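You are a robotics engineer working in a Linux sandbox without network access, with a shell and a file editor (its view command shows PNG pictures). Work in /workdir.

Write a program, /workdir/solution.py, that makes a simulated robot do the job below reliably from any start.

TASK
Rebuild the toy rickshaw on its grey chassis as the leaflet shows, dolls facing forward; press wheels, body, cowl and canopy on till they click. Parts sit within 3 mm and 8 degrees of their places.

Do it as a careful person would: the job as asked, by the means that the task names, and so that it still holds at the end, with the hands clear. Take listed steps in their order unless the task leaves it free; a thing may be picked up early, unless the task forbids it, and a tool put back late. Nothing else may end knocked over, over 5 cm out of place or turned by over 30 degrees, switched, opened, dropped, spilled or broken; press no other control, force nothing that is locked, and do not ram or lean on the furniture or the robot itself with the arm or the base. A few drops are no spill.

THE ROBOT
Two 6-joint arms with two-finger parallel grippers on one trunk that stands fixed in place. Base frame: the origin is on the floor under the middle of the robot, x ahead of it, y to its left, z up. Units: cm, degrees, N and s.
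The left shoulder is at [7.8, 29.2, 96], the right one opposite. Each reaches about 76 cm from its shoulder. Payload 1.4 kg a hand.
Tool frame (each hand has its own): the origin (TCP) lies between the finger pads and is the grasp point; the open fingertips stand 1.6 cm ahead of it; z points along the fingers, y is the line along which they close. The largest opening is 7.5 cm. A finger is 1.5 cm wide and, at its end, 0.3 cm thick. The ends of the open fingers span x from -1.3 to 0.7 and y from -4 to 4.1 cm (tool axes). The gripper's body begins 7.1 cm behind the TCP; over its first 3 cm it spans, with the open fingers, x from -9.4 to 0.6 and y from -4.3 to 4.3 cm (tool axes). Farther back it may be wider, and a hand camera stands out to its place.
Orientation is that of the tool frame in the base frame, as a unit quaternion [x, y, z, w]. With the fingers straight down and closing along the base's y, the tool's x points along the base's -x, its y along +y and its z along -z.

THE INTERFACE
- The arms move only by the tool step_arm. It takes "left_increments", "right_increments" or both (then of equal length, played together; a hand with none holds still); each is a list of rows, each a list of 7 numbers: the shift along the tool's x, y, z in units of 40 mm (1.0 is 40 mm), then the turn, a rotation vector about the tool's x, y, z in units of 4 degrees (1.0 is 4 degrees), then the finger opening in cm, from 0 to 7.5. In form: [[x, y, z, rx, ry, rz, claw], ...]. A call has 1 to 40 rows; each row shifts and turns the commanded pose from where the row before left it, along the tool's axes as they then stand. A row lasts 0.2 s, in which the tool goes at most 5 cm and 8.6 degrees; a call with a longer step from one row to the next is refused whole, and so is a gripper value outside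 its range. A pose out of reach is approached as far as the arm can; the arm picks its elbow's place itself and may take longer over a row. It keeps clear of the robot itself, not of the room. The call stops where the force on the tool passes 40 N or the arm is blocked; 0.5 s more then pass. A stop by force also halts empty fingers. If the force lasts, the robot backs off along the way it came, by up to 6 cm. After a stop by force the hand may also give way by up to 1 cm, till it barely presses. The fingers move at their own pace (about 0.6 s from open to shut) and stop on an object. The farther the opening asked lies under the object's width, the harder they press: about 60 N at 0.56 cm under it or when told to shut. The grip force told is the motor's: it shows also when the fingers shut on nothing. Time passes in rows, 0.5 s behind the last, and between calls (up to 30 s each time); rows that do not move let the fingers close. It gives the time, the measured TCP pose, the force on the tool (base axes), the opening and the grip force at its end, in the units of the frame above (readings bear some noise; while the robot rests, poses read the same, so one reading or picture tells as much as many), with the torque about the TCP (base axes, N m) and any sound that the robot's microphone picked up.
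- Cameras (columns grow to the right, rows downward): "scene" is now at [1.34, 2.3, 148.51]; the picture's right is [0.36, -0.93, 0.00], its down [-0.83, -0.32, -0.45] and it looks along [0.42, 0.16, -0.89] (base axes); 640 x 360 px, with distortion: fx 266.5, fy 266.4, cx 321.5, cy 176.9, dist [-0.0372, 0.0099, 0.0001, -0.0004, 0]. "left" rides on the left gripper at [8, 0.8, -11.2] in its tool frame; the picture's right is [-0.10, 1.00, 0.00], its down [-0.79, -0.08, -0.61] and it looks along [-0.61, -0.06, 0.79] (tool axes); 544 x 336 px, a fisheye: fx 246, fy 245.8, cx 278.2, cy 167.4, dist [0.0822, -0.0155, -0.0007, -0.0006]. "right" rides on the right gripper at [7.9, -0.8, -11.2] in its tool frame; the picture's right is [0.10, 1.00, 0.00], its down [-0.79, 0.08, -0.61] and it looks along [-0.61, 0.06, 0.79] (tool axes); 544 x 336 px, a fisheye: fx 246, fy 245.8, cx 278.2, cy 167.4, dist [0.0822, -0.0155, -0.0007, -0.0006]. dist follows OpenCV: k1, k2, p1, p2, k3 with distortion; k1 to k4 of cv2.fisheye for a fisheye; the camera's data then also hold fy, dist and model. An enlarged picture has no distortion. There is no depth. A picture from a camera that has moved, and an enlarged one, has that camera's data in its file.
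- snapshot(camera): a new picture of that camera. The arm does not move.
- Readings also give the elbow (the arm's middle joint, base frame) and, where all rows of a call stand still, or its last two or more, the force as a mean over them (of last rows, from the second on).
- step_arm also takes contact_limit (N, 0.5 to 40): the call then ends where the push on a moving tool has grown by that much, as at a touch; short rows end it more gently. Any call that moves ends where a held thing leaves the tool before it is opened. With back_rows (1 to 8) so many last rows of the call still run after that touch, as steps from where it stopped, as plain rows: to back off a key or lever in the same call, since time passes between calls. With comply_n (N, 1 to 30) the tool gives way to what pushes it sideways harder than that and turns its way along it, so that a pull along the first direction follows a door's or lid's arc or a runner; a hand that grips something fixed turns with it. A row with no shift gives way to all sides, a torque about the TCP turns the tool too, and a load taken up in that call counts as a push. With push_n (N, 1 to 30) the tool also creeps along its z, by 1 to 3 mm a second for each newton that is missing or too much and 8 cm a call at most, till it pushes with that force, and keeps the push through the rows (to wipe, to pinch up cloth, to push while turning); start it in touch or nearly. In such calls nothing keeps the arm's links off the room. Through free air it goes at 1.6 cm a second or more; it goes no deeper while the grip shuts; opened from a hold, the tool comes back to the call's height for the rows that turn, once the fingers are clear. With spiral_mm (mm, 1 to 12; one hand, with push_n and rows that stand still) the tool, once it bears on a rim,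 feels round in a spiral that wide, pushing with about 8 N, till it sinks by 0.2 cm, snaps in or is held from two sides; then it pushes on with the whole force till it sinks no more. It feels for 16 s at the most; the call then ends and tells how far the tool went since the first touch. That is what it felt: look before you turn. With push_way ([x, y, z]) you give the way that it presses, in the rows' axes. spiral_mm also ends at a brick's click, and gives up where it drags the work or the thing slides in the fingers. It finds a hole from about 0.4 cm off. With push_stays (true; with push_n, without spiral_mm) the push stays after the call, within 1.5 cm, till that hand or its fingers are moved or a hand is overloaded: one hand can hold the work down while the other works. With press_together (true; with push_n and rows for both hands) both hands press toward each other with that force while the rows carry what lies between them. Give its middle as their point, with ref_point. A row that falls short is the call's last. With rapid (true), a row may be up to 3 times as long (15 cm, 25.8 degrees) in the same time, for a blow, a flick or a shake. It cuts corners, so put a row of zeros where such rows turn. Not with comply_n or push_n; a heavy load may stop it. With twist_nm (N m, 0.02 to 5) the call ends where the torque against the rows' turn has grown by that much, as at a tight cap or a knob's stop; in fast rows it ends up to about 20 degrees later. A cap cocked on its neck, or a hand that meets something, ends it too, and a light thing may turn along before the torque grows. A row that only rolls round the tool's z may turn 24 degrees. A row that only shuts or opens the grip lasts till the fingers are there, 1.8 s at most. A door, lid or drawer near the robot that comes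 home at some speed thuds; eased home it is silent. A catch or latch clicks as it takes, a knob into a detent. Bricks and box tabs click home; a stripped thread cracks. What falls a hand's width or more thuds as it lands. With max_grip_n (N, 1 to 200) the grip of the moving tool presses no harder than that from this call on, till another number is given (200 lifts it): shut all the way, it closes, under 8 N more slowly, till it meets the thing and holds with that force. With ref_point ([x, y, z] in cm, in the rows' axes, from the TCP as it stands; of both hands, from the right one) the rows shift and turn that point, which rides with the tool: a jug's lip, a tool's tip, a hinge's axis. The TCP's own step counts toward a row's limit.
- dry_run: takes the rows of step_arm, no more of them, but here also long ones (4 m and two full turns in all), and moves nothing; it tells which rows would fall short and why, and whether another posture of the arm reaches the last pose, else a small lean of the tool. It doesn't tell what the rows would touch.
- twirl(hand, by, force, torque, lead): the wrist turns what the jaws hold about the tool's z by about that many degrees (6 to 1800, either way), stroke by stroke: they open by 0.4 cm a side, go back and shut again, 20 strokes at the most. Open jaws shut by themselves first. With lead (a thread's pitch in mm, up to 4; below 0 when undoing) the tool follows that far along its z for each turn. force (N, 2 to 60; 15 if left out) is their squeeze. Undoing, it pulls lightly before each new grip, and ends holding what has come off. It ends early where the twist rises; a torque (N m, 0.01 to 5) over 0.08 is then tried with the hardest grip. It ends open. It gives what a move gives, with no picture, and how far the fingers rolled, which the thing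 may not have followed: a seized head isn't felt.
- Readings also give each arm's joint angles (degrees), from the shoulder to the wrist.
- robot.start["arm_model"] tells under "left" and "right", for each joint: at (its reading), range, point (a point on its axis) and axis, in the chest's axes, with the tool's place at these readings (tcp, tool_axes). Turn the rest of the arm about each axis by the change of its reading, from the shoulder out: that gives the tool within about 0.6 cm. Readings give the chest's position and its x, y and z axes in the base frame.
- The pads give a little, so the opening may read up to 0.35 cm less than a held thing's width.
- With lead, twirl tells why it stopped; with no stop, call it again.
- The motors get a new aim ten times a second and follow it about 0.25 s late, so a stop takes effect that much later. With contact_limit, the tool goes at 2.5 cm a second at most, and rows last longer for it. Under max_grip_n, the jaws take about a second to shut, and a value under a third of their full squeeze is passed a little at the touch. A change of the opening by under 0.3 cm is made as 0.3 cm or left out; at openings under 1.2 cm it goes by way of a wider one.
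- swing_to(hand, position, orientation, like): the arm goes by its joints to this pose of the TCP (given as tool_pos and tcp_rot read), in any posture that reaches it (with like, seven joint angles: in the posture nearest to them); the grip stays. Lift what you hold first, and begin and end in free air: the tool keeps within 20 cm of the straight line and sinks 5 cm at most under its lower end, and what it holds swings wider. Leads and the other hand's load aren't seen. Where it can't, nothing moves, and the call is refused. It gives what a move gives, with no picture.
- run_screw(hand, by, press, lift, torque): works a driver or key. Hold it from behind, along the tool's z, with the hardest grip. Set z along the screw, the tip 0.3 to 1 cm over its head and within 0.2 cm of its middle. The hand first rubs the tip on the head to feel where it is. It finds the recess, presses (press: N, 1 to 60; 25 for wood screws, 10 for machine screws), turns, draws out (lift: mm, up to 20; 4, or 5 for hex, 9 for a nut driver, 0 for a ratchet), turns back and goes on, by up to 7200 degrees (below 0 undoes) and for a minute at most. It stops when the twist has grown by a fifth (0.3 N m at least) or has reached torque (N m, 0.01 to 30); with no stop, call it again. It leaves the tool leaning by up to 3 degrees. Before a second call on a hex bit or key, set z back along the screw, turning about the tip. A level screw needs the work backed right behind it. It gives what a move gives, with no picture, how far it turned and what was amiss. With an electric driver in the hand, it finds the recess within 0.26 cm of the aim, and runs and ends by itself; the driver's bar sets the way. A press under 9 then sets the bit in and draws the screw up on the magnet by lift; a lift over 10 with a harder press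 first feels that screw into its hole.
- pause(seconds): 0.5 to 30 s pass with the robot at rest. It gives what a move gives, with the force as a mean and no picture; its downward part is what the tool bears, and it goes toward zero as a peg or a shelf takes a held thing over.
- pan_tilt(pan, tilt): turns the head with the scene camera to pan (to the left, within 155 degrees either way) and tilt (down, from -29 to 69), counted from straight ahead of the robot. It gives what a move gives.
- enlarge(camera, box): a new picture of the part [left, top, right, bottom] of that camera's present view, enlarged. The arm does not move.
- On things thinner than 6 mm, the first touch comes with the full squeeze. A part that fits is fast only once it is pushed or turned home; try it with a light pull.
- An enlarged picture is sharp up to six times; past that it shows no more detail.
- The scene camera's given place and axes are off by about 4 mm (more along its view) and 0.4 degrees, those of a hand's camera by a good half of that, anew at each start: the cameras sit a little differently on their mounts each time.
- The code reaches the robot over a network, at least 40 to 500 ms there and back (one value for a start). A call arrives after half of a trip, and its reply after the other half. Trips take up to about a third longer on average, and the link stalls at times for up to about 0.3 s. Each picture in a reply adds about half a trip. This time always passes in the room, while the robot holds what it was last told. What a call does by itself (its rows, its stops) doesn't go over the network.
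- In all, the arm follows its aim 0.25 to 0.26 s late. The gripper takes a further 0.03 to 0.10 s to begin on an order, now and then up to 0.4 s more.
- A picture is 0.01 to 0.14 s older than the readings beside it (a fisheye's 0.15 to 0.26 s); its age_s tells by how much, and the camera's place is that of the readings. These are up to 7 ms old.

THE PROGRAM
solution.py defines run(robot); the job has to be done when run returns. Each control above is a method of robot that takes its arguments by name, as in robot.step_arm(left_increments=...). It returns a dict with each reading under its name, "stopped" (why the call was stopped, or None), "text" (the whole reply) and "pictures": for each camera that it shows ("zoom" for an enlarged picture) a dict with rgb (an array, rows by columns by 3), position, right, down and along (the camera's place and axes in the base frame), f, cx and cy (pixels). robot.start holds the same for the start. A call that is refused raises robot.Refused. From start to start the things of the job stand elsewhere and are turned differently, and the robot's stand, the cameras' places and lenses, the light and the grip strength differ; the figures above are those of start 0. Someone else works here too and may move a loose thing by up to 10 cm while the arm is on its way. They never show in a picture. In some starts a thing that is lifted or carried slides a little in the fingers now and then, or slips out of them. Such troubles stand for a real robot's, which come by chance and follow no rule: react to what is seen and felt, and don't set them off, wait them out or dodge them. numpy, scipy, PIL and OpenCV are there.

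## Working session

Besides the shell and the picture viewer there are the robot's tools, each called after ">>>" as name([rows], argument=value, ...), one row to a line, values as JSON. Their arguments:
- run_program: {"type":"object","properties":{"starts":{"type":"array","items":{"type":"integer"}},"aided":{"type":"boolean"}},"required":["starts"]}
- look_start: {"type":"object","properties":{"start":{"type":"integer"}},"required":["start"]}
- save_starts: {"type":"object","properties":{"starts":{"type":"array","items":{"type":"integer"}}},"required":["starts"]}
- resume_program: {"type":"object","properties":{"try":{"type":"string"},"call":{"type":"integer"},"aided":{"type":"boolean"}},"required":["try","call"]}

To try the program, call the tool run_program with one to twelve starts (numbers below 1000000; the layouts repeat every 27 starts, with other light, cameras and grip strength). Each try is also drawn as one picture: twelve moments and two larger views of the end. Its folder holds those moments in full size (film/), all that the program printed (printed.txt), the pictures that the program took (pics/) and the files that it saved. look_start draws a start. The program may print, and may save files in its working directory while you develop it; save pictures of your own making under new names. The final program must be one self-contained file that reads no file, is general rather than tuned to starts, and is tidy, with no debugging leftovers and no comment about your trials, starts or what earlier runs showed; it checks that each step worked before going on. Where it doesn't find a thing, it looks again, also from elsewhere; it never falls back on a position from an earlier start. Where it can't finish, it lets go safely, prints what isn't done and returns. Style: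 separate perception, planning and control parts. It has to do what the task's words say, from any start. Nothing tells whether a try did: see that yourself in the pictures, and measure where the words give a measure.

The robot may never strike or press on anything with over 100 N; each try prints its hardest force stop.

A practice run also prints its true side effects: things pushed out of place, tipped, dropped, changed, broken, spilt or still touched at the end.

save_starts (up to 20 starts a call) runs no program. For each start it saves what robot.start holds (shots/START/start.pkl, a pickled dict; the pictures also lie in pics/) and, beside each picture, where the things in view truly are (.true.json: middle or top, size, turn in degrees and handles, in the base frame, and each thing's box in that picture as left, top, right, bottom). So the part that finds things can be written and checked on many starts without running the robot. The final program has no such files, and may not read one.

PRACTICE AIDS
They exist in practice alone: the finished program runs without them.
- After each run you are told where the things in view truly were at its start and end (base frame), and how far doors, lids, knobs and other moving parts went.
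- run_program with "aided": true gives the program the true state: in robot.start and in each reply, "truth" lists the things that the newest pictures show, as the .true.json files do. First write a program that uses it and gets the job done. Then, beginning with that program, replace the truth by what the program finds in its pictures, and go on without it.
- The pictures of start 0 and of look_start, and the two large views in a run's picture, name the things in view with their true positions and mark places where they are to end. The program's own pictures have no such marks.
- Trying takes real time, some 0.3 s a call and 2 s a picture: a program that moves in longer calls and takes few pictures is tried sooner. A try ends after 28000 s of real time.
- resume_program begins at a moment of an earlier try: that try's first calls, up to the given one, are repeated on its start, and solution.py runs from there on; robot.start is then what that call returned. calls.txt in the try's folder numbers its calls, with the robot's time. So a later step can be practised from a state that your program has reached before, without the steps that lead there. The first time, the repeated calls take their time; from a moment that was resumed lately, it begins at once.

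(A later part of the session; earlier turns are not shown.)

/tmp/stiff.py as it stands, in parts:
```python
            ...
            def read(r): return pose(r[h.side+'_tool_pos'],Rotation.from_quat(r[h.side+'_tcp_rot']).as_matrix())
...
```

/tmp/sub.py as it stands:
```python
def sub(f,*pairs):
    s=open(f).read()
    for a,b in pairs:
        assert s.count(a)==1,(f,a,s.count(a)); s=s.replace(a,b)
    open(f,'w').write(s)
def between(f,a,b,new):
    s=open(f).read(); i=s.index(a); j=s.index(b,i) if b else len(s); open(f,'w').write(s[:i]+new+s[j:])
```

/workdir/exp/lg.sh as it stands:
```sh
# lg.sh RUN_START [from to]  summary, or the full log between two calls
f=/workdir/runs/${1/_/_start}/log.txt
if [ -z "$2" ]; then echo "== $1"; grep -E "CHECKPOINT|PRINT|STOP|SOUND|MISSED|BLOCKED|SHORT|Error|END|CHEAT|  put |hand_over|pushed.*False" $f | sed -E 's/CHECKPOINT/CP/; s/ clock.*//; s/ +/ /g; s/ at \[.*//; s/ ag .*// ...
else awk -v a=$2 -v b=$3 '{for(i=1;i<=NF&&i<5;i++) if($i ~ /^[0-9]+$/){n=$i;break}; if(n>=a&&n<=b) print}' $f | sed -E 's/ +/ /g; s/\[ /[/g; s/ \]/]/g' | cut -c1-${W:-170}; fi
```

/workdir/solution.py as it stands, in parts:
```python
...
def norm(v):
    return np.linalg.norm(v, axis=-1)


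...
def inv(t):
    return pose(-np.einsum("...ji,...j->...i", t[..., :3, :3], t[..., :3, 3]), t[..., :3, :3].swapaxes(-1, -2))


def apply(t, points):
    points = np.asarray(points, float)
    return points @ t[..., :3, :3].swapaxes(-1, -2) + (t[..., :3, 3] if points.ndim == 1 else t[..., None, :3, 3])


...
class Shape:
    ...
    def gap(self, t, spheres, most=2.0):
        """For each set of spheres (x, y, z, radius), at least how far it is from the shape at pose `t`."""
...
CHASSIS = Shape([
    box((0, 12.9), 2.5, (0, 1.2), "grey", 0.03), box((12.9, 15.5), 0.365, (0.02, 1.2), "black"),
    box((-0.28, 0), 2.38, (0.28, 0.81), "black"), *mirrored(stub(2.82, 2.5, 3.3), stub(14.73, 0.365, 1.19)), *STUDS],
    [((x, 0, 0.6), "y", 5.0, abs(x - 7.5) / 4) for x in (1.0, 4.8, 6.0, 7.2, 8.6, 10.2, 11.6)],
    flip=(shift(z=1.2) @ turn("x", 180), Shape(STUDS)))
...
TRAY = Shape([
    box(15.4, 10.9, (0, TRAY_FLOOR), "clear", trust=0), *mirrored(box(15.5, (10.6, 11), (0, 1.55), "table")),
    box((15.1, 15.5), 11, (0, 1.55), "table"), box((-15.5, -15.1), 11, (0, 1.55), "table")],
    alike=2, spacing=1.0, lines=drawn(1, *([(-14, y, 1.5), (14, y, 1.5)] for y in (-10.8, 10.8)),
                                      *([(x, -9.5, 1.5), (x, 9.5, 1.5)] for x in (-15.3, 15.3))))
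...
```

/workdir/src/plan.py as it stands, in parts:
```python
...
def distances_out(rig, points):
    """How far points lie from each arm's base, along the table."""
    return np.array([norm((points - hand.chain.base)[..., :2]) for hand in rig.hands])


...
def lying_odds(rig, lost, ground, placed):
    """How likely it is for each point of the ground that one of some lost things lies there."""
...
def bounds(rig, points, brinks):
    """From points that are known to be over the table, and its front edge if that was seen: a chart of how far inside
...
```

```bash
cd /workdir && grep -n "def shows" -A16 src/spot.py; grep -n "def traces" -A40 src/spot.py; grep -n "def spots" -A28 src/spot.py; python exp/pc.py 073_21 3 560 25 60 208
```

```text
76:    def shows(self, points, margin=4):
77-        """Which points are in the picture and not behind anything known."""
78-        pixels = self.picture.pixels(points)
79-        cells = np.clip(pixels // self.STRIDE, 0, np.array(self.cover.shape[::-1]) - 1).astype(int)
80-        return self.picture.inside(pixels, margin) & (self.cover[cells[..., 1], cells[..., 0]] > norm(points) - 1)
81-
82-    def seen(self, pixels, blur):
83-        return self.picture.sample(pixels, cv2.GaussianBlur(self.tones, (0, 0), blur))
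84-
85-    def spots(self, shape, likely, count):
86-        """Rays toward the patches that have the colours and the size of a shape. `likely` is a test for points."""
87-        size, distances = shape.reach * self.scale / self.STRIDE, self.distances(self.rays, 1.2)
88-        alike = resemblance(self.seen(self.pixels, 1), shape.main_colours).astype(np.float32)
89-        ends = np.rint(2 * size * (1 + turn("z", np.arange(0, 180, 15))[:, None, :2, 0] * [[1], [-1]])).astype(int)
90-        rods = [cv2.line(np.zeros((int(4 * size) + 2,) * 2, np.uint8), *map(tuple, pair.tolist()), 1) for pair in ends]
91-        too_long = np.max([cv2.morphologyEx(swollen(alike, 1), cv2.MORPH_OPEN, rod) for rod in rods], 0)
92-        alike -= too_long.reshape(alike.shape)
232:    def traces(self, shape, headings):
233-        """The poses in which a standing shape's lines and prints suit the picture best, with the share that is seen."""
234-        sign, points, tangents = shape.lines
235-        layers = [*self.ridges(sign),
236-                  *(np.float32(resemblance(self.tones, [COLOURS[colour]])[..., 0]) for colour, _ in shape.prints)]
237-
238-        def scores(poses, slack):
239-            reach = slack * self.scale
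240-            maps = np.array([cv2.GaussianBlur(swollen(layer, reach), (0, 0), 0.5 + 0.3 * reach) for layer in layers])
241-
242-            def support(here, layer):
243-                pixels = np.clip(self.picture.pixels(here) + 0.5, 0, self.picture.size - 1).astype(int)
244-                return np.mean((maps[layer, pixels[..., 1], pixels[..., 0]] - 0.12 - 0.1 * slack) * self.shows(here), 1)
245-
246-            for batch in np.array_split(poses.astype(np.float32), 1 + len(poses) // 800):
247-                here, there = (apply(batch, p) for p in (points, points + 0.3 * tangents))
248-                ways = np.rint(heading(self.picture.pixels(there) - self.picture.pixels(here)) / 22.5).astype(int) % 8
249-                printed = sum(support(apply(batch, spots), 8 + n) / 3 for n, (_, spots) in enumerate(shape.prints))
250-                yield support(here, ways) + printed
251-
252-        spots = np.stack(np.meshgrid(np.arange(30, 95, 1.5), np.arange(-50, 70, 1.5), 0), -1).reshape(-1, 3)
253-        poses = (self.table @ pose(spots)[self.picture.inside(self.picture.pixels(apply(self.table, spots)))][:, None]
254-                 @ turn("z", headings)).reshape(-1, 4, 4)
255-        merit, best = np.concatenate(list(scores(poses, 0.9))), []
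256-        while len(best) < 4 and np.isfinite(merit).any():
257-            best.append(poses[merit.argmax()])
258-            merit[apart(poses, best[-1]) < 4] = -np.inf
259-        best = np.reshape(best, (-1, 4, 4))
260-        for slack, width in ((0.45, 1), (0.2, 0.5), (0.1, 0.25), (0, 0.12), (0, 0.05)) if len(best) else ():
261-            twists = SCATTER[:500] * width * [0.7, 0.7, 0.5, 0.02, 0.02, 0.04]
262-            poses = best[:, None] @ pose(twists[:, :3], rot(twists[:, 3:]))
263-            merit = np.concatenate(list(scores(poses.reshape(-1, 4, 4), slack))).reshape(len(best), -1)
264-            best = poses[np.arange(len(best)), merit.argmax(1)]
265-        return sorted(zip(merit.max(-1, initial=0), best), key=lambda entry: -entry[0]) if len(best) else []
266-
267-    def brink(self, points):
268-        """The table's front edge: the nearest long step in lightness before some points on the table.
269-        Gives a level pose on it whose x points to the table, in the table's frame; or None."""
270-        lines = shift(y=points[:, 1].mean()) @ pose(np.outer(np.arange(12, 60, 0.25), (1, 0, 0)))
271-        lines = lines[:, None] @ turn("z", np.arange(-15, 15, 0.5))
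272-        lines = lines[apply(inv(lines), points[ConvexHull(points[:, :2]).vertices])[..., 0].min(-1) > 1]
85:    def spots(self, shape, likely, count):
86-        """Rays toward the patches that have the colours and the size of a shape. `likely` is a test for points."""
87-        size, distances = shape.reach * self.scale / self.STRIDE, self.distances(self.rays, 1.2)
88-        alike = resemblance(self.seen(self.pixels, 1), shape.main_colours).astype(np.float32)
89-        ends = np.rint(2 * size * (1 + turn("z", np.arange(0, 180, 15))[:, None, :2, 0] * [[1], [-1]])).astype(int)
90-        rods = [cv2.line(np.zeros((int(4 * size) + 2,) * 2, np.uint8), *map(tuple, pair.tolist()), 1) for pair in ends]
91-        too_long = np.max([cv2.morphologyEx(swollen(alike, 1), cv2.MORPH_OPEN, rod) for rod in rods], 0)
92-        alike -= too_long.reshape(alike.shape)
93-        alike = np.maximum(alike, 0) * (1 - swollen(np.uint8(self.cover < distances + 1), 1))[..., None]
94-        near, far = (cv2.GaussianBlur(alike, (0, 0), share * size).reshape(alike.shape) for share in (0.35, 1.3))
95-        merit = np.sqrt(np.maximum(near - far, 0)).mean(-1)
96-        peaks = (merit >= swollen(merit, 0.6 * size)) & (merit > 0.12)
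97-        peaks[peaks] = likely(apply(inv(self.table), self.rays[peaks] * distances[peaks, None]))
98-        return self.rays[peaks][np.argsort(-merit[peaks])[:count]]
99-
100-    def guesses(self, shape, ray):
101-        """Tries a shape in each rest and heading near a ray; gives merits and poses, the best first."""
102-        cell, inner, slide = shape.reach / 10, 12, 7
103-        axes, distance = frame_along(ray, (0, 1, 0)), self.distances(ray, 1.2)
104-        steps = np.arange(-inner - slide, inner + slide + 1) * cell
105-        rays = unit(ray * distance + steps[:, None, None] * axes[:, 0] + steps[:, None] * axes[:, 1])
106-        pixels = self.picture.pixels(rays)
107-        seen = self.seen(pixels, max(0.5, 0.35 * cell * self.scale))
108-        seen[..., 0] -= np.clip(np.percentile(seen[..., 0], 55), -0.3, 0)
109-        colours, kinds = np.unique(shape.colours, axis=0, return_inverse=True)
110-        layers = np.dstack([resemblance(seen, colours), bareness(seen)])
111-        cover = first_hits(self.known, rays.reshape(-1, 3))[0].reshape(rays.shape[:2])
112-        cover[~self.picture.inside(pixels)] = 0
113-        layers[np.isfinite(cover), -1] = 0.75
3 211 211
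```

View /tmp/a.png

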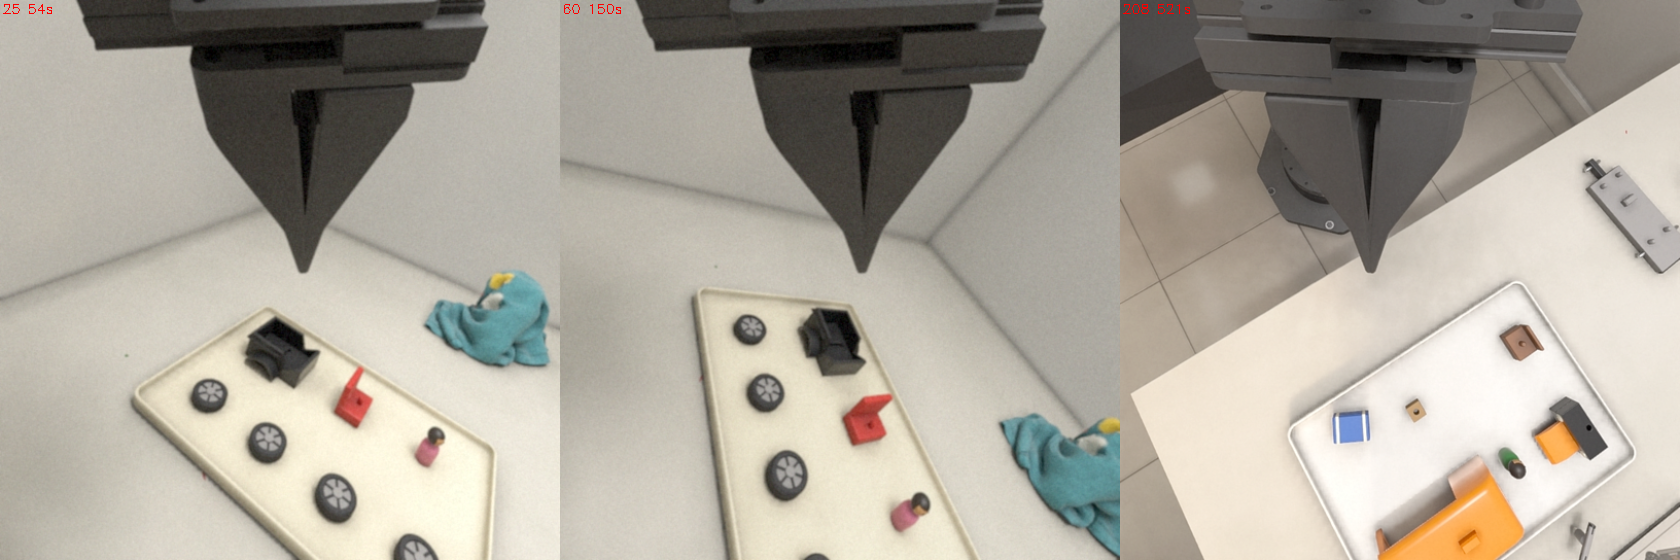

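```bash
cd /workdir && cat > /tmp/e.py <<'EOF'
exec(open('/tmp/sub.py').read())
between('src/plan.py','def lying_odds(','def bounds(','''def lying_odds(rig, lost, ground, placed):
    """How likely it is for each point of the ground that one of some lost things lies there: near where it was,
    about a tray, or among parts whose tray is not yet found."""
    def about(point):
        return np.exp(-0.5 * (norm((ground - point)[..., :2]) / 9) ** 2)

    trays = [t for shape, t in placed if shape is TRAY]
    odds = (0.05 if 0 < len(lost) < 3 else 0.6) * (rig.ground > -2) * (distances_out(rig, ground).min(0) < 58)
    odds += sum(2 * about(thing.middle) for thing in lost if thing.parent is not None)
    odds += sum(np.all(np.abs(apply(inv(t), ground)[..., :2]) < TRAY.high[:2] + 5, -1) for t in trays)
    if any(thing.shape is TRAY and thing.parent is None for thing in lost):
        odds += sum(2 * about(t[:3, 3]) for shape, t in placed if shape.pinches and shape is not CHASSIS
                    and all(norm((t - tray)[:3, 3]) > 22 for tray in trays))
    balls = np.dstack([ground, np.zeros(odds.shape)])[:, :, None]
    for shape, t in placed:
        odds *= shape.gap(t, balls) > 0
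    return odds


''')
EOF
python /tmp/e.py; cp /tmp/stub.py solution.py; sed -i 's/cap=1400/cap=1700/' solution.py
```

```text
(no output)
```

>>> run_program(starts=[21,48,75], aided=true)

```text
start 21: the program ran to its end; ended at 2663 s after 1362 calls; force stops 0; side effects: none; picture: runs/077_start21/film.png
truly, at the start (base frame, cm): rickshaw chassis middle [52.6, 20.8, 75.0], turned -176.0 degrees; rear bench middle [68.6, 42.5, 76.4], turned -95.0 degrees; passenger doll middle [67.9, 34.5, 76.4], turned -95.0 degrees; driver seat middle [57.7, -0.4, 76.0], turned -90.0 degrees; driver doll middle [66.8, -8.2, 76.4], turned 97.0 degrees; handlebar middle [76.4, -6.1, 75.3], turned -145.0 degrees; toy suitcase middle [55.4, -20.7, 75.2], turned -117.0 degrees; rickshaw wheel middle [59.8, 54.9, 74.9], turned -95.0 degrees; rickshaw wheel middle [59.1, 47.9, 74.9], turned -95.0 degrees; rickshaw wheel middle [58.4, 41.0, 74.9], turned -95.0 degrees; rickshaw wheel middle [57.8, 34.0, 74.9], turned -95.0 degrees; rear body middle [69.5, 52.1, 76.0], turned -95.0 degrees; front cowl middle [67.9, -1.7, 75.7], turned -90.0 degrees; rickshaw canopy middle [67.9, -17.3, 77.6], turned -90.0 degrees
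truly, at the end (base frame, cm): rickshaw chassis middle [55.1, 15.3, 76.0], turned -156.0 degrees; rear bench middle [60.3, 17.6, 79.1], turned -155.0 degrees; passenger doll middle [60.0, 17.4, 80.4], turned -155.0 degrees; driver seat middle [54.1, 14.9, 77.8], turned -156.0 degrees; driver doll middle [54.0, 14.8, 80.2], turned -157.0 degrees; handlebar middle [52.0, 13.9, 79.4], turned -155.0 degrees; toy suitcase middle [57.9, 16.5, 85.3], turned 25.0 degrees; rickshaw wheel middle [48.3, 13.3, 75.7], turned -156.0 degrees; rickshaw wheel middle [49.1, 11.5, 75.7], turned -156.0 degrees; rickshaw wheel middle [58.2, 20.1, 75.7], turned -154.0 degrees; rickshaw wheel middle [60.7, 14.5, 75.7], turned 24.0 degrees; rear body middle [58.9, 17.0, 77.8], turned -156.0 degrees; front cowl middle [50.1, 13.1, 77.6], turned -156.0 degrees; rickshaw canopy middle [56.4, 15.8, 82.1], turned -155.0 degrees

start 48: the program ran to its end; ended at 2226 s after 1201 calls; force stops 0; side effects: none; picture: runs/077_start48/film.png
truly, at the start (base frame, cm): rickshaw chassis middle [52.6, 20.8, 75.0], turned -176.0 degrees; rear bench middle [68.6, 42.5, 76.4], turned -95.0 degrees; passenger doll middle [67.9, 34.5, 76.4], turned -95.0 degrees; driver seat middle [57.7, -0.4, 76.0], turned -90.0 degrees; driver doll middle [66.8, -8.2, 76.4], turned 97.0 degrees; handlebar middle [76.4, -6.1, 75.3], turned -145.0 degrees; toy suitcase middle [55.4, -20.7, 75.2], turned -117.0 degrees; rickshaw wheel middle [59.8, 54.9, 74.9], turned -95.0 degrees; rickshaw wheel middle [59.1, 47.9, 74.9], turned -95.0 degrees; rickshaw wheel middle [58.4, 41.0, 74.9], turned -95.0 degrees; rickshaw wheel middle [57.8, 34.0, 74.9], turned -95.0 degrees; rear body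 middle [69.5, 52.1, 76.0], turned -95.0 degrees; front cowl middle [67.9, -1.7, 75.7], turned -90.0 degrees; rickshaw canopy middle [67.9, -17.3, 77.6], turned -90.0 degrees; cream parts tray middle [64.5, 43.9, 74.7], turned -95.0 degrees
truly, at the end (base frame, cm): rickshaw chassis middle [56.2, 13.4, 76.0], turned -158.0 degrees; rear bench middle [61.4, 15.6, 79.1], turned -158.0 degrees; passenger doll middle [61.0, 15.5, 80.4], turned -157.0 degrees; driver seat middle [55.2, 13.0, 77.8], turned -158.0 degrees; driver doll middle [55.1, 13.0, 80.2], turned -158.0 degrees; handlebar middle [52.9, 12.1, 79.4], turned -156.0 degrees; toy suitcase middle [59.1, 14.5, 85.3], turned 23.0 degrees; rickshaw wheel middle [49.3, 11.6, 75.7], turned -158.0 degrees; rickshaw wheel middle [50.0, 9.8, 75.7], turned -158.0 degrees; rickshaw wheel middle [59.4, 18.0, 75.7], turned -157.0 degrees; rickshaw wheel middle [61.8, 12.3, 75.7], turned -158.0 degrees; rear body middle [60.1, 15.0, 77.8], turned -157.0 degrees; front cowl middle [51.1, 11.3, 77.6], turned -158.0 degrees; rickshaw canopy middle [57.4, 13.8, 82.1], turned -157.0 degrees

start 75: the program ran to its end; ended at 1606 s after 890 calls; force stops 0; side effects: none; picture: runs/077_start75/film.png
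truly, at the start (base frame, cm): rickshaw chassis middle [52.5, 20.8, 75.0], turned -176.0 degrees; rear bench middle [68.6, 42.5, 76.4], turned -95.0 degrees; passenger doll middle [67.9, 34.6, 76.4], turned -95.0 degrees; driver seat middle [57.7, -0.3, 76.0], turned -90.0 degrees; driver doll middle [66.8, -8.2, 76.4], turned 97.0 degrees; toy suitcase middle [55.4, -20.7, 75.2], turned -117.0 degrees; rickshaw wheel middle [59.7, 54.9, 74.9], turned -95.0 degrees; rickshaw wheel middle [59.1, 48.0, 74.9], turned -95.0 degrees; rickshaw wheel middle [58.4, 41.0, 74.9], turned -95.0 degrees; rickshaw wheel middle [57.8, 34.0, 74.9], turned -95.0 degrees; rear body middle [69.5, 52.1, 76.0], turned -95.0 degrees; front cowl middle [67.9, -1.7, 75.7], turned -90.0 degrees; rickshaw canopy middle [67.9, -17.2, 77.6], turned -90.0 degrees
truly, at the end (base frame, cm): rickshaw chassis middle [50.5, 11.5, 76.0], turned -119.0 degrees; rear bench middle [53.3, 16.5, 79.1], turned -119.0 degrees; passenger doll middle [67.9, 34.6, 76.4], turned -95.0 degrees; driver seat middle [50.0, 10.7, 77.8], turned -119.0 degrees; driver doll middle [46.4, -1.9, 76.0], turned 58.0 degrees; handlebar middle [77.9, -7.1, 74.5], turned -108.0 degrees; toy suitcase middle [55.4, -20.7, 75.2], turned -117.0 degrees; rickshaw wheel middle [46.2, 5.9, 75.7], turned -119.0 degrees; rickshaw wheel middle [47.9, 4.9, 75.7], turned 61.0 degrees; rickshaw wheel middle [50.2, 17.2, 75.7], turned 61.0 degrees; rear body middle [52.6, 15.2, 77.8], turned -119.0 degrees; front cowl middle [47.8, 6.8, 77.6], turned -120.0 degrees; rickshaw canopy middle [58.4, -9.9, 77.6], turned -80.0 degrees
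```

```bash
cd /workdir && cp /tmp/built_075.py solution.py; cat exp/sg.sh; for s in 21 48 75; do echo == $s; grep "PRINT\|CHECKPOINT\|STOP\|SHORT\|BLOCKED\|^  take\|^  put\|^  hand_over" runs/077_start$s/log.txt | cut -c1-130 | awk '{ if ($1=="CHECKPOINT") printf "%s %s(%s)\n",$2,$4,$6; else if ($1=="take"||$1=="put") printf "   %s %s %s %s %s\n",$1,$2,$3,$4,$6; else print }' | tr -s ' ' | tr '\n' ';' ; echo; done
```

```text
for r in "$@"; do echo "== $r"; grep -E "PRINT|RUMMAGE|END|Error|STOP${X:-}" /workdir/runs/${r/_/_start}/log.txt | sed -E 's/ +/ /g; s/\[ /[/g; s/ \]/]/g; s/Trying to //; s/PRINT //; s/ (sea|ben|han|dri|pas|can|sui) y-?[0-3]\b//g' | cut -c1-${W:-130}; done
== 21
look_around 0(0.0);mount_wheel_1 103(260.7); take 103 chassis left 5.0; BLOCKED 111 left [-0.09 -0.08 -0.07 0.25 -0.56 -0.05] [ 2.6 -0.5 3.4]; put 114 chassis left 5.01; take 124 chassis right 5.0; BLOCKED 132 right [-0. -0.16 -0.05 0.05 0.01 0.01] [-0.9 -0.6 -0.3]; take 135 wheel left 3.4;mount_wheel_2 213(476.4); take 213 wheel left 3.4;mount_wheel_3 258(555.5); hand_over 258 chassis left w 5.0 at [10.5 0. 1.46] z [0.45 0. 0.89] x [-0.89 0. 0.45] [55.03 7.45 89.54]; put 274 chassis left 5.02; take 287 chassis right 5.0; take 301 wheel left 3.4; put 311 wheel left 3.34;PRINT 321 Trying to mount wheel 3: the hands can't meet;mount_wheel_3 321(698.8); take 321 wheel left 3.4; put 332 wheel left 3.37; take 342 wheel left 3.4;mount_wheel_4 392(816.6); put 392 chassis right 5.0; take 404 chassis right 5.0; take 413 wheel left 3.4; put 425 wheel left 3.38;PRINT 437 Trying to mount wheel 4: the hands can't meet;mount_wheel_4 437(909.9); take 437 wheel left 3.4; STOP 484 stopped in row 1 (right hand): the arm was blocked; the commanded pose is now the measured one; BLOCKED 491 left [-0.24 0.21 -0.36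 -0.5 -0.2 -0.1 ] [1.2 0.3 0.1]; STOP 533 stopped in row 1 (right hand): the arm was blocked; the commanded pose is now the measured one;stand_the_chassis_on_its_wheels 573(1124.6); hand_over 573 chassis left w 5.0 at [ 7.02 0. -0.76] z [-0.31 0. -0.95] x [ 0.95 0. -0.31] [70.34 13.98 91.91]; put 590 chassis left 5.02;mount_the_body 600(1196.4); take 600 body left 0.35;mount_the_cowl 726(1412.2); take 726 cowl left 2.4; put 737 cowl left 2.39; take 747 cowl left 5.0;mount_the_seat 789(1535.9); take 789 seat left 2.69; BLOCKED 799 left [ 0.32 0. 0.09 -0.35 0.01 0.03] [ 0.6 -1.1 -1.1]; put 802 seat left 2.71; take 813 seat left 2.98;mount_the_bench 847(1640.6); take 847 bench left 0.71;mount_the_handlebar 897(1721.6); take 897 canopy right 1.8; put 907 canopy right 1.77; take 916 handlebar right 0.62; hand_over 925 handlebar left w 0.98 at [0. 0.38 0.79] z [0. 0.45 0.89] x [ 0. -0.89 0.45] [52.1 13.06 93.37];PRINT 941 Trying to mount the handlebar: the handlebar was not gripped as planned;mount_the_handlebar 941(1832.7); hand_over 941 handlebar left w 0.98 at [0. 0.4 0.61] z [0. 0.81 0.59] x [ 0. -0.59 0.81] [53.58 11.89 84.98];PRINT 958 Trying to mount the handlebar: the handlebar was not gripped as planned;mount_the_handlebar 958(1869.8); hand_over 977 handlebar left w 0.98 at [0. 0.31 0.9 ] z [0. 0.16 0.99] x [ 0. -0.99 0.16] [52.1 13.06 93.37];PRINT 980 Trying to mount the handlebar: the left hand has no free way;mount_the_handlebar 980(1960.5); put 980 handlebar right 0.57; take 990 handlebar left 3.4; BLOCKED 997 left [ 0.15 -0.07 -0.09 0.26 0.13 0.23] [-3.9 2.1 3.1];mount_the_driver 1029(2059.5); take 1037 driver right 1.78; put 1048 driver right 1.77; take 1058 driver left 1.78; BLOCKED 1091 left [ 0.24 0.12 0.17 -0.13 0.17 0.16] [ 1.6 -0.8 0.8]; BLOCKED 1108 left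 [ 0.12 0.18 0.23 -0.03 -0.05 -0.25] [ 0.5 -0.4 -0.5];mount_the_passenger 1132(2241.0); take 1138 passenger left 1.78; put 1147 passenger left 1.78; take 1158 passenger left 1.78;mount_the_canopy 1201(2362.6); take 1201 canopy left 5.65; put 1211 canopy left 5.71; take 1223 canopy left 5.65;mount_the_suitcase 1299(2533.5); take 1299 suitcase right 2.6; put 1310 suitcase right 2.6; take 1320 suitcase left 2.6;PRINT 1362 The rickshaw is built.;
== 48
look_around 0(0.0);mount_wheel_1 76(170.2); take 76 chassis left 5.0; hand_over 84 chassis right w 5.0 at [5.74 0. 1.47] z [-0.16 0. 0.99] x [-0.99 0. -0.16] [58.56 13.53 91.34]; take 97 wheel left 3.4; STOP 108 stopped in row 5 (right hand): the held thing left the tool; the commanded pose is now the measured one;PRINT 108 Trying to mount wheel 1: the chassis slipped out of the right hand;mount_wheel_1 108(268.0); put 121 wheel left 3.39; take 131 chassis left 5.0; hand_over 139 chassis right w 5.0 at [ 5.74 0. -0.27] z [-0.16 0. -0.99] x [-0.99 0. 0.16] [62.78 21.53 82.05]; take 152 wheel left 3.4;mount_wheel_2 200(429.3); take 200 wheel left 3.4;mount_wheel_3 252(506.4); hand_over 252 chassis left w 5.0 at [11.44 0. 1.49] z [-0.31 0. 0.95] x [0.95 0. 0.31] [54.7 20.58 87.84]; put 266 chassis left 5.03; take 277 chassis right 5.0; take 292 wheel left 3.4;mount_wheel_4 342(662.4); take 342 wheel left 3.4; put 354 wheel left 3.39;PRINT 364 Trying to mount wheel 4: the hands can't meet;mount_wheel_4 364(704.2); take 364 wheel left 3.4; STOP 404 stopped in row 1 (right hand): the arm was blocked; the commanded pose is now the measured one; STOP 433 stopped in row 1 (right hand): the arm was blocked; the commanded pose is now the measured one;stand_the_chassis_on_its_wheels 474(863.0); hand_over 474 chassis left w 5.0 at [ 7.02 0.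 -0.76] z [-0.31 0. -0.95] x [ 0.95 0. -0.31] [64.98 6.74 89.52]; put 489 chassis left 5.03;mount_the_body 501(928.7); take 501 body left 0.35;mount_the_cowl 563(1035.7); take 563 cowl left 2.4; put 574 cowl left 2.38; take 587 cowl left 5.0;mount_the_seat 623(1139.5); take 623 seat left 0.38; put 633 seat left 0.39; take 645 seat left 2.98;mount_the_bench 686(1237.7); take 686 bench left 0.71;mount_the_handlebar 733(1308.6); take 733 canopy right 1.8; put 743 canopy right 1.78; take 759 handlebar right 0.62;PRINT 785 Trying to mount the handlebar: the handlebar was not held as it should be;mount_the_handlebar 785(1420.8); take 803 handlebar right 3.4;mount_the_driver 841(1537.2); take 847 driver right 1.78; put 855 driver right 1.78; take 867 driver left 1.78; BLOCKED 895 left [-0.19 -0.12 -0.25 0.2 -0.22 -0.07] [-0.8 1.4 -0.3];mount_the_passenger 922(1690.0); take 928 passenger left 1.78; put 936 passenger left 1.78; take 947 passenger left 1.78;mount_the_canopy 989(1817.2); take 989 canopy left 5.65; put 997 canopy left 5.7; take 1006 canopy left 5.65;PRINT 1049 Trying to mount the canopy: the canopy does not sink into its place;mount_the_canopy 1049(1942.0); take 1049 canopy left 5.65;straighten_the_handlebar 1120(2051.4);mount_the_suitcase 1141(2112.7); take 1141 suitcase right 2.6; put 1151 suitcase right 2.59; take 1160 suitcase left 2.6;PRINT 1201 The rickshaw is built.;
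== 75
look_around 0(0.0);mount_wheel_1 104(235.3); take 104 chassis left 5.0; hand_over 114 chassis right w 5.0 at [5.74 0. 1.47] z [-0.16 0. 0.99] x [-0.99 0. -0.16] [63.68 19.24 90.26]; take 127 wheel left 3.4;mount_wheel_2 174(341.3); take 174 wheel left 3.4;mount_wheel_3 226(404.3); hand_over 226 chassis left w 5.0 at [9.99 0. 0.18] z [-0.45 0. -0.89] x [ 0.89 0. -0.45] [57.59 12.83 91.86]; put 242 chassis left 5.02; take 253 chassis right 5.0; take 265 wheel left 3.4; put 274 wheel left 3.34; take 286 wheel left 3.4;mount_wheel_4 335(559.5); take 335 wheel left 3.4; BLOCKED 363 left [-0.18 -0.09 -0.21 -0.01 0.3 0.3 ] [-0.4 -0.9 -0.4];stand_the_chassis_on_its_wheels 401(646.3); put 401 chassis right 4.99;mount_the_body 413(669.2); take 413 body left 0.35; put 423 body left 0.41; take 435 body left 5.52;mount_the_cowl 497(796.7); take 497 cowl right 2.4; put 507 cowl right 2.38; take 519 cowl left 5.0;mount_the_seat 564(895.8); take 564 seat left 2.69; put 576 seat left 2.7; take 587 seat left 2.98;mount_the_bench 629(981.8); take 629 bench left 0.71;mount_the_handlebar 670(1029.2); take 670 driver right 1.78; put 680 driver right 1.71; take 690 handlebar right 0.62;PRINT 702 Trying to mount the handlebar: the handlebar was not gripped as planned;mount_the_handlebar 702(1090.2); take 702 canopy right 1.8; put 710 canopy right 1.77; take 722 handlebar right 0.62; take 724 handlebar right 0.62;PRINT 726 Trying to mount the handlebar: the handlebar is not where it was;mount_the_handlebar 726(1144.5);PRINT 750 Trying to mount the handlebar: no grasp of the handlebar will do;mount_the_handlebar 750(1205.0);PRINT 769 Trying to mount the handlebar: no grasp of the handlebar will do;mount_the_handlebar 769(1254.1);PRINT 797 Trying to mount the handlebar: no grasp of the handlebar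 will do;mount_the_handlebar 797(1323.8);PRINT 810 Trying to mount the handlebar: no grasp of the handlebar will do;mount_the_handlebar 810(1368.6);PRINT 830 Trying to mount the handlebar: no grasp of the handlebar will do;mount_the_handlebar 830(1424.4);PRINT 861 Trying to mount the handlebar: no grasp of the handlebar will do;mount_the_handlebar 861(1512.3);PRINT 869 Trying to mount the handlebar: no grasp of the handlebar will do;mount_the_handlebar 869(1528.3);PRINT 888 Trying to mount the handlebar: no grasp of the handlebar will do;PRINT 890 Not done: mount the handlebar, mount the driver, mount the passenger, mount the canopy, mount the suitcase;
```

```bash
cd /workdir && W=170 bash exp/lg.sh 077_75 690 727 | head -50; echo; W=170 bash exp/lg.sh 077_48 759 786 | head -30; echo; W=170 bash exp/lg.sh 077_21 916 959 | head -44; python exp/pc.py 077_75 4 420 690-702 722-726
```

```text
 see 690 r driver ag 0.92 ext 17 sur 1.1 [0.07 -0.08 0.07 0.48 0.09 -0.02]
 take 690 handlebar right w 0.62 at [0.29 1.57 1.33] z [0.84 -0.16 -0.52] x [-0.13 -0.99 0.08] 
 see 692 r handlebar ag 0.96 ext 11 sur 1.9 [-0.26 0.34 -0.22 0.24 0.23 0.18]
 see 694 r handlebar ag 0.98 ext 11 sur 0.8 [-0.02 0.05 0. 0.08 0.01 0.05]
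 grip 700 right 0 -> 0.0 34.4 [-0.4 -0.4 -0.5]
 grip 701 right 1.15 -> 1.1 0.0 [-0.5 0. 0.2]
PRINT 702 Trying to mount the handlebar: the handlebar was not gripped as planned
CHECKPOINT mount_the_handlebar call 702 clock 1090.2 cpu 356
 COMPARE 702 map [0.2 0.2 0.1] -0.1 LOST block
 take 702 canopy right w 1.8 at [-1.75 0.3 6.05] z [0. 0.71 -0.71] x [0. -0.71 -0.71] 
 see 704 r canopy ag 0.71 0.74 0.73 ext 57 sur 2.5 [0.46 0.16 -0.16 -0.26 -0.65 0.19]
 see 706 r canopy ag 0.70 0.70 0.70 ext 58 sur 0.8 [0.01 -0.02 -0.02 -0.09 -0.11 0.08]
 grip 708 right 0 -> 1.68 50.6 [1.6 0.5 0.1]
 see 710 r canopy ag 0.75 0.73 0.73 ext 56 sur 1.1 [-0.03 0.05 0.01 -0.51 0.18 0.08]
 put 710 canopy right w 1.77 at [-1.73 0.41 6.13] z [0. 0.72 -0.7] x [0. -0.7 -0.72] [58. -10.01 74.27]
 see 712 r canopy ag 0.81 0.81 0.80 ext 56 sur 0.5 [-0. 0. 0. 0.02 -0.07 -0.05]
 grip 720 right 2.77 -> 2.78 0.0 [0.4 0.6 0.8]
 see 722 r canopy ag 0.70 0.70 0.70 ext 59 sur 0.6 [-0.03 -0.03 -0.01 -1.01 -0.33 0.02]
 take 722 handlebar right w 0.62 at [0.17 1. 1.4] z [0.81 -0.31 -0.5] x [0.26 0.95 -0.16] 
 see 724 r handlebar ag 0.57 0.62 0.56 ext 9 sur 2.4 [-0.55 -0.44 -0.15 10.54 2.39 -2.82]
 take 724 handlebar right w 0.62 at [0.16 1.6 1.43] z [0.91 0. -0.43] x [0. -1. 0.] 
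 see 726 r handlebar MISSED ag 0.20 0.30 0.58 ext 12 sur 3.1 [-0. -0. 0. -0. 0. -0.]
PRINT 726 Trying to mount the handlebar: the handlebar is not where it was
CHECKPOINT mount_the_handlebar call 726 clock 1144.5 cpu 376

 see 759 r canopy ag 0.76 0.75 0.75 ext 58 sur 1.3 [0.02 0.12 0.01 -1.89 -0.44 -0.23]
 take 759 handlebar right w 0.62 at [0.18 -1.7 1.42] z [0.86 -0.31 -0.4] x [0.28 0.95 -0.13] 
 see 761 r handlebar ag 0.95 ext 9 sur 2.2 [-0.12 0.27 -0.46 -0.13 0.33 -0.11]
 see 763 r handlebar ag 0.98 ext 10 sur 0.8 [-0.08 -0.02 0.02 -0.05 0.05 -0.12]
 grip 765 right 0 -> 0.49 49.6 [-1.7 -0.6 0.8]
 PAUSE 767
 see 768 r handlebar MISSED ag 0.48 0.55 0.65 ext 9 sur 1.6 [0. -0. -0. 0. 0. 0.]
 MOVED 768 handlebar False [-3.76 25.79 2.51 0.01 0.05 -167.57] sea [-0.3 0. -0.] y0 ben y0
 let_down 768 handlebar
 grip 784 right 1.99 -> 1.99 0.1 [0.5 0.4 0.6]
PRINT 785 Trying to mount the handlebar: the handlebar was not held as it should be
CHECKPOINT mount_the_handlebar call 785 clock 1420.8 cpu 323

 see 916 r canopy ag 0.73 0.72 0.72 ext 56 sur 1.0 [-0.08 0. 0.08 -0.27 0.12 0.09]
 take 916 handlebar right w 0.62 at [0.18 -1.7 1.42] z [0.86 -0.31 -0.4] x [0.28 0.95 -0.13] 
 see 918 r handlebar ag 0.96 ext 9 sur 1.9 [-0.03 0.33 -0.32 -0.06 0.22 -0.1]
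 see 920 r handlebar ag 0.99 ext 10 sur 2.0 [-0.16 -0.09 0.03 0.01 0.03 -0.05]
 grip 922 right 0 -> 0.48 50.3 [-1.7 0.5 1.3]
 PAUSE 924
 see 925 r handlebar MISSED ag 0.47 0.57 0.63 ext 9 sur 0.4 [0. -0. 0. -0. 0. 0.]
 MOVED 925 handlebar True [-3.8 28.83 2.78 2.61 -13.93 169.25] sea y0 ben y1
 hand_over 925 handlebar left w 0.98 at [0. 0.38 0.79] z [0. 0.45 0.89] x [0. -0.89 0.45] [52.1 13.06 93.37]
 make_way 925 left
 get_free 925 left
 see 929 r handlebar ag 0.60 0.60 0.64 ext 9 sur 0.4 [-0. 0.01 -0. 0.3 0.18 -0.24]
 see 931 l handlebar MISSED ag 0.31 0.34 0.45 ext 4 sur 1.3 [-0. -0. 0. -0. -0. 0.]
 see 931 l tool_right ag 0.88 ext 16 sur 1.2 [0.06 -0.03 0.25 -0.36 -0.34 -0.09]
 see 932 r handlebar ag 0.60 0.61 0.69 ext 10 sur 0.3 [-0.01 0.01 0. 0.19 0.1 0.06]
 see 932 r tool_left ag 0.90 ext 18 sur 1.0 [-0.09 0. 0.13 0.18 0.13 0.32]
 see 934 l handlebar MISSED ag 0.24 0.33 0.49 ext 6 sur 0.5 [-0. -0. 0. -0. -0. 0.]
 grip 939 left 0 -> 0.0 34.7 [-0.3 0.1 -0.5]
 grip 940 left 1.98 -> 1.98 0.1 [0.8 2.7 0.2]
PRINT 941 Trying to mount the handlebar: the handlebar was not gripped as planned
CHECKPOINT mount_the_handlebar call 941 clock 1832.7 cpu 365
 COMPARE 941 map [0.3 0. -0.2] -0.3 passenger [-0.1 0.2 -0.] y-3 t0; tray [0. -0.6 -0.1] y0 t0; LOST block
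 hand_over 941 handlebar left w 0.98 at [0. 0.4 0.61] z [0. 0.81 0.59] x [0. -0.59 0.81] [53.58 11.89 84.98]
 make_way 941 left
 get_free 941 left
 see 945 r handlebar ag 0.61 0.60 0.70 ext 10 sur 0.7 [-0.16 0.02 0.03 0.12 3.54 -1.47]
 see 947 l handlebar MISSED ag 0.40 0.34 0.31 ext 5 sur 0.9 [-0. 0. 0. 0. 0. 0.]
 see 947 l tool_right ag 0.76 ext 13 sur 1.7 [-0.01 -0.17 0.45 0. 0.14 0.38]
 see 948 r handlebar ag 0.60 0.62 0.66 ext 10 sur 0.3 [-0.03 0.01 0. 0.23 1.11 0.42]
 see 948 r tool_left ag 0.89 ext 18 sur 1.7 [-0.06 -0.04 -0.01 -0.3 0.25 0.06]
 see 950 l handlebar MISSED ag 0.41 0.68 0.70 ext 5 sur 2.4 [-0. -0. 0. 0. 0. -0.]
 grip 956 left 0 -> 0.0 39.0 [-3.5 -0.2 0.5]
 grip 957 left 1.98 -> 1.99 0.0 [0.1 1. 0.1]
PRINT 958 Trying to mount the handlebar: the handlebar was not gripped as planned
CHECKPOINT mount_the_handlebar call 958 clock 1869.8 cpu 373
6 369 369
```

View /tmp/a.png

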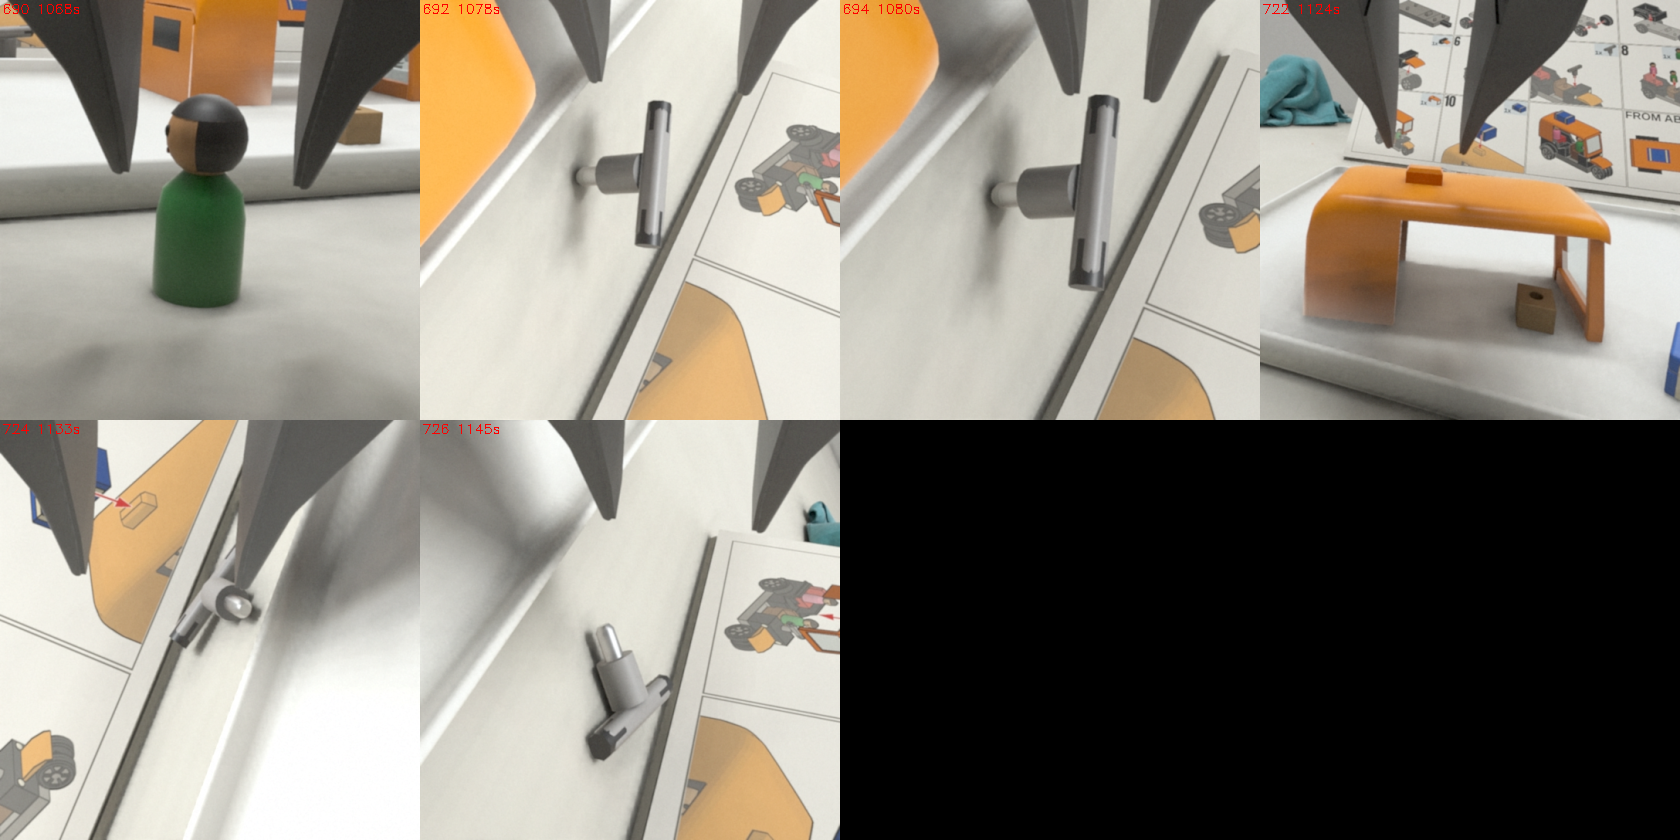

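```bash
cd /workdir && python exp/show.py 077_48 763 768 >/dev/null 2>&1; cp /tmp/a.png /tmp/a1.png; python exp/pc.py 077_21 3 560 920 925 929; python - <<'EOF'
import cv2,numpy as np
a=cv2.imread('/tmp/a.png'); b=cv2.imread('/tmp/a1.png'); b=cv2.resize(b,(1120,int(1120*b.shape[0]/b.shape[1]))); b=np.pad(b,((0,0),(0,560),(0,0)))
cv2.imwrite('/tmp/a.png',np.vstack([a,b]))
EOF
cat src/eyes.py | sed -n 1,112p; grep -h "grip.* 0 -> 0\.[45]" runs/*/log.txt | awk '{print $6}' | sort | uniq -c
```

```text
3 392 392
import numpy as np
from geo import *
from rig import *
from plan import *


class Eyes:
    """Measures things in the hands' pictures and tells the belief."""

    def __init__(self, rig):
        self.rig = rig

    def others(self, hand, thing):
        view = inv(hand.camera.pose)
        return [(other.shape, view @ other.pose) for other in self.rig.scenery if other is not thing]

    def fit(self, picture, hand, thing, extra=0, start=None, move=np.eye(4)):
        lever = adjoint(inv(move))
        doubt = lever @ self.rig.belief.doubt(hand.camera, thing) @ lever.T + FIT_NOISE + extra
        problem = picture, thing.shape, inv(hand.camera.pose) @ thing.pose @ move, doubt, self.others(hand, thing)
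        return best_fit(*problem) if start is None else Fit(*problem, start, 0.06)

    def take_in(self, picture, hand, thing):
        """Fits a thing where it is believed to be; one that is free to shift, also a little beside that.
        Tells whether it was seen there; None if it should be hidden."""
        fit = first = self.fit(picture, hand, thing)
        if fit.extent < 1.5:
            return None
        free = isinstance(thing, Thing) and not isinstance(thing.parent, Thing)
        leeway, least = (0.25, 4), 0.55
        for wider in ((0.25, 4), (0.9, 12)) if free else ():
            if fit.agreement < 0.85:
                second = self.fit(picture, hand, thing, self.shifts(hand, thing, *wider)[2])
                if second.extent > 0.7 * first.extent and second.agreement > fit.agreement + 0.1 + 0.7 / second.extent:
                    fit, leeway, least = second, wider, 0.68
        if fit.agreement < least or fit.extent < 1.5:
            return False
        if free and (fit is not first or fit.surprise > 3.5):
            fit = self.allow_for(fit, hand, thing, leeway)
        self.rig.belief.absorb(hand.camera, thing, fit)
        return True

    @staticmethod
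    def shifts(hand, thing, cm, degrees):
        """The covariances of a slide of the thing and of a sway of the hand, and what both do to the view."""
        slide, sway = thing.play(cm, degrees), spread(cm / 3, degrees / 6) * (thing.holder is not hand)
        lever = adjoint(inv(thing.pose) @ hand.tool.pose)
        return slide, sway, slide + lever @ sway @ lever.T

    def allow_for(self, fit, hand, thing, leeway):
        """Loosens the belief just enough to explain a fit, and fits anew from there."""
        slide, sway, both = self.shifts(hand, thing, *leeway)
        doubt = self.rig.belief.doubt(hand.camera, thing) + FIT_NOISE
        shares = 0.5 ** np.arange(7, 0, -1)
        share = next((s for s in shares if fit.twist @ np.linalg.solve(doubt + s * both, fit.twist) < 8), 1)
        thing.loosen(share * slide)
        hand.tool.loosen(share * sway)
        return self.fit(fit.picture, hand, thing, start=fit.pose)

    def verify(self, views, thing, play):
        """Tests in pictures of both hands whether a thing has kept its place, or lies clearly better within some play.
        Tells whether it was seen; None if too little of it shows."""
        near = [self.fit(picture, hand, thing) for hand, picture in views]
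        weights = [fit.extent * (fit.extent > 1.5) for fit in near]
        if sum(weights) < 4:
            return None
        stays = np.average([fit.agreement for fit in near], weights=weights)
        if stays < 0.85:
            wide = [self.fit(picture, hand, thing, play) for hand, picture in views]
            agreements = [fit.agreement * (fit.extent > 0.7 * weight) for fit, weight in zip(wide, weights)]
            if np.average(agreements, weights=weights) > max(stays + 0.12, 0.62):
                thing.loosen(play)
            elif stays < 0.5:
                return False
        for index in np.argsort(weights)[::-1]:
            self.take_in(views[index][1], views[index][0], thing)
        return True

    def rate(self, picture, hand, shape, t):
        """How much of the outline of a shape at a pose a picture shows, and how much it should."""
        outline = Outline(picture, shape, inv(hand.camera.pose) @ t, self.others(hand, None))
        return outline.weight.sum() * np.array([outline.search(4).agreement(), 1]) if len(outline) > 5 else np.zeros(2)

    def find_moved(self, views, thing, moves, play):
        """Seeks a thing that has made one of some moves, within some play; tells whether it was found."""
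        trials = [[self.fit(picture, hand, thing, play, move=move) for hand, picture in views] for move in moves]
        extents, agreements = np.transpose([[(fit.extent, fit.agreement) for fit in fits] for fits in trials])
        extents, agreed = extents.sum(0) + 0.1, (extents * agreements).sum(0)
        best = np.argmax((agreed - len(views)) / extents)
        if agreed[best] < 0.68 * extents[best] or extents[best] < 3 * len(views):
            return False
        thing.reframe(moves[best])
        thing.loosen(play)
        for (hand, _), fit in zip(views, trials[best]):
            self.rig.belief.absorb(hand.camera, thing, fit)
        return True

    def find_swung(self, picture, thing):
        """Seeks a held thing that has swung about the line between the pads; tells whether it was found."""
        pivot = inv(thing.local) @ shift(z=1)
        swings = pivot @ turn("y", np.arange(-90, 91, 10)) @ inv(pivot)
        return self.find_moved([(thing.holder, picture)], thing, swings, thing.play(0.3, 6))

    def measure(self, hand, things, point=None, radius=None):
        """Takes an enlarged picture about the first thing, or a point, and tells which things were seen in it."""
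        point = things[0].middle if point is None else point
        picture = hand.picture(point, radius or things[0].shape.reach + 1.5)
        return [self.take_in(picture, hand, thing) for thing in things]

    def know_fingers(self, hand):
        """Finds how the camera sits on the hand."""
        return self.measure(hand, [hand.tool], apply(hand.tool.pose, (0, 0, -0.5)), 6.5)[0]
      1 0.47
      6 0.48
      3 0.49
      1 0.5
```

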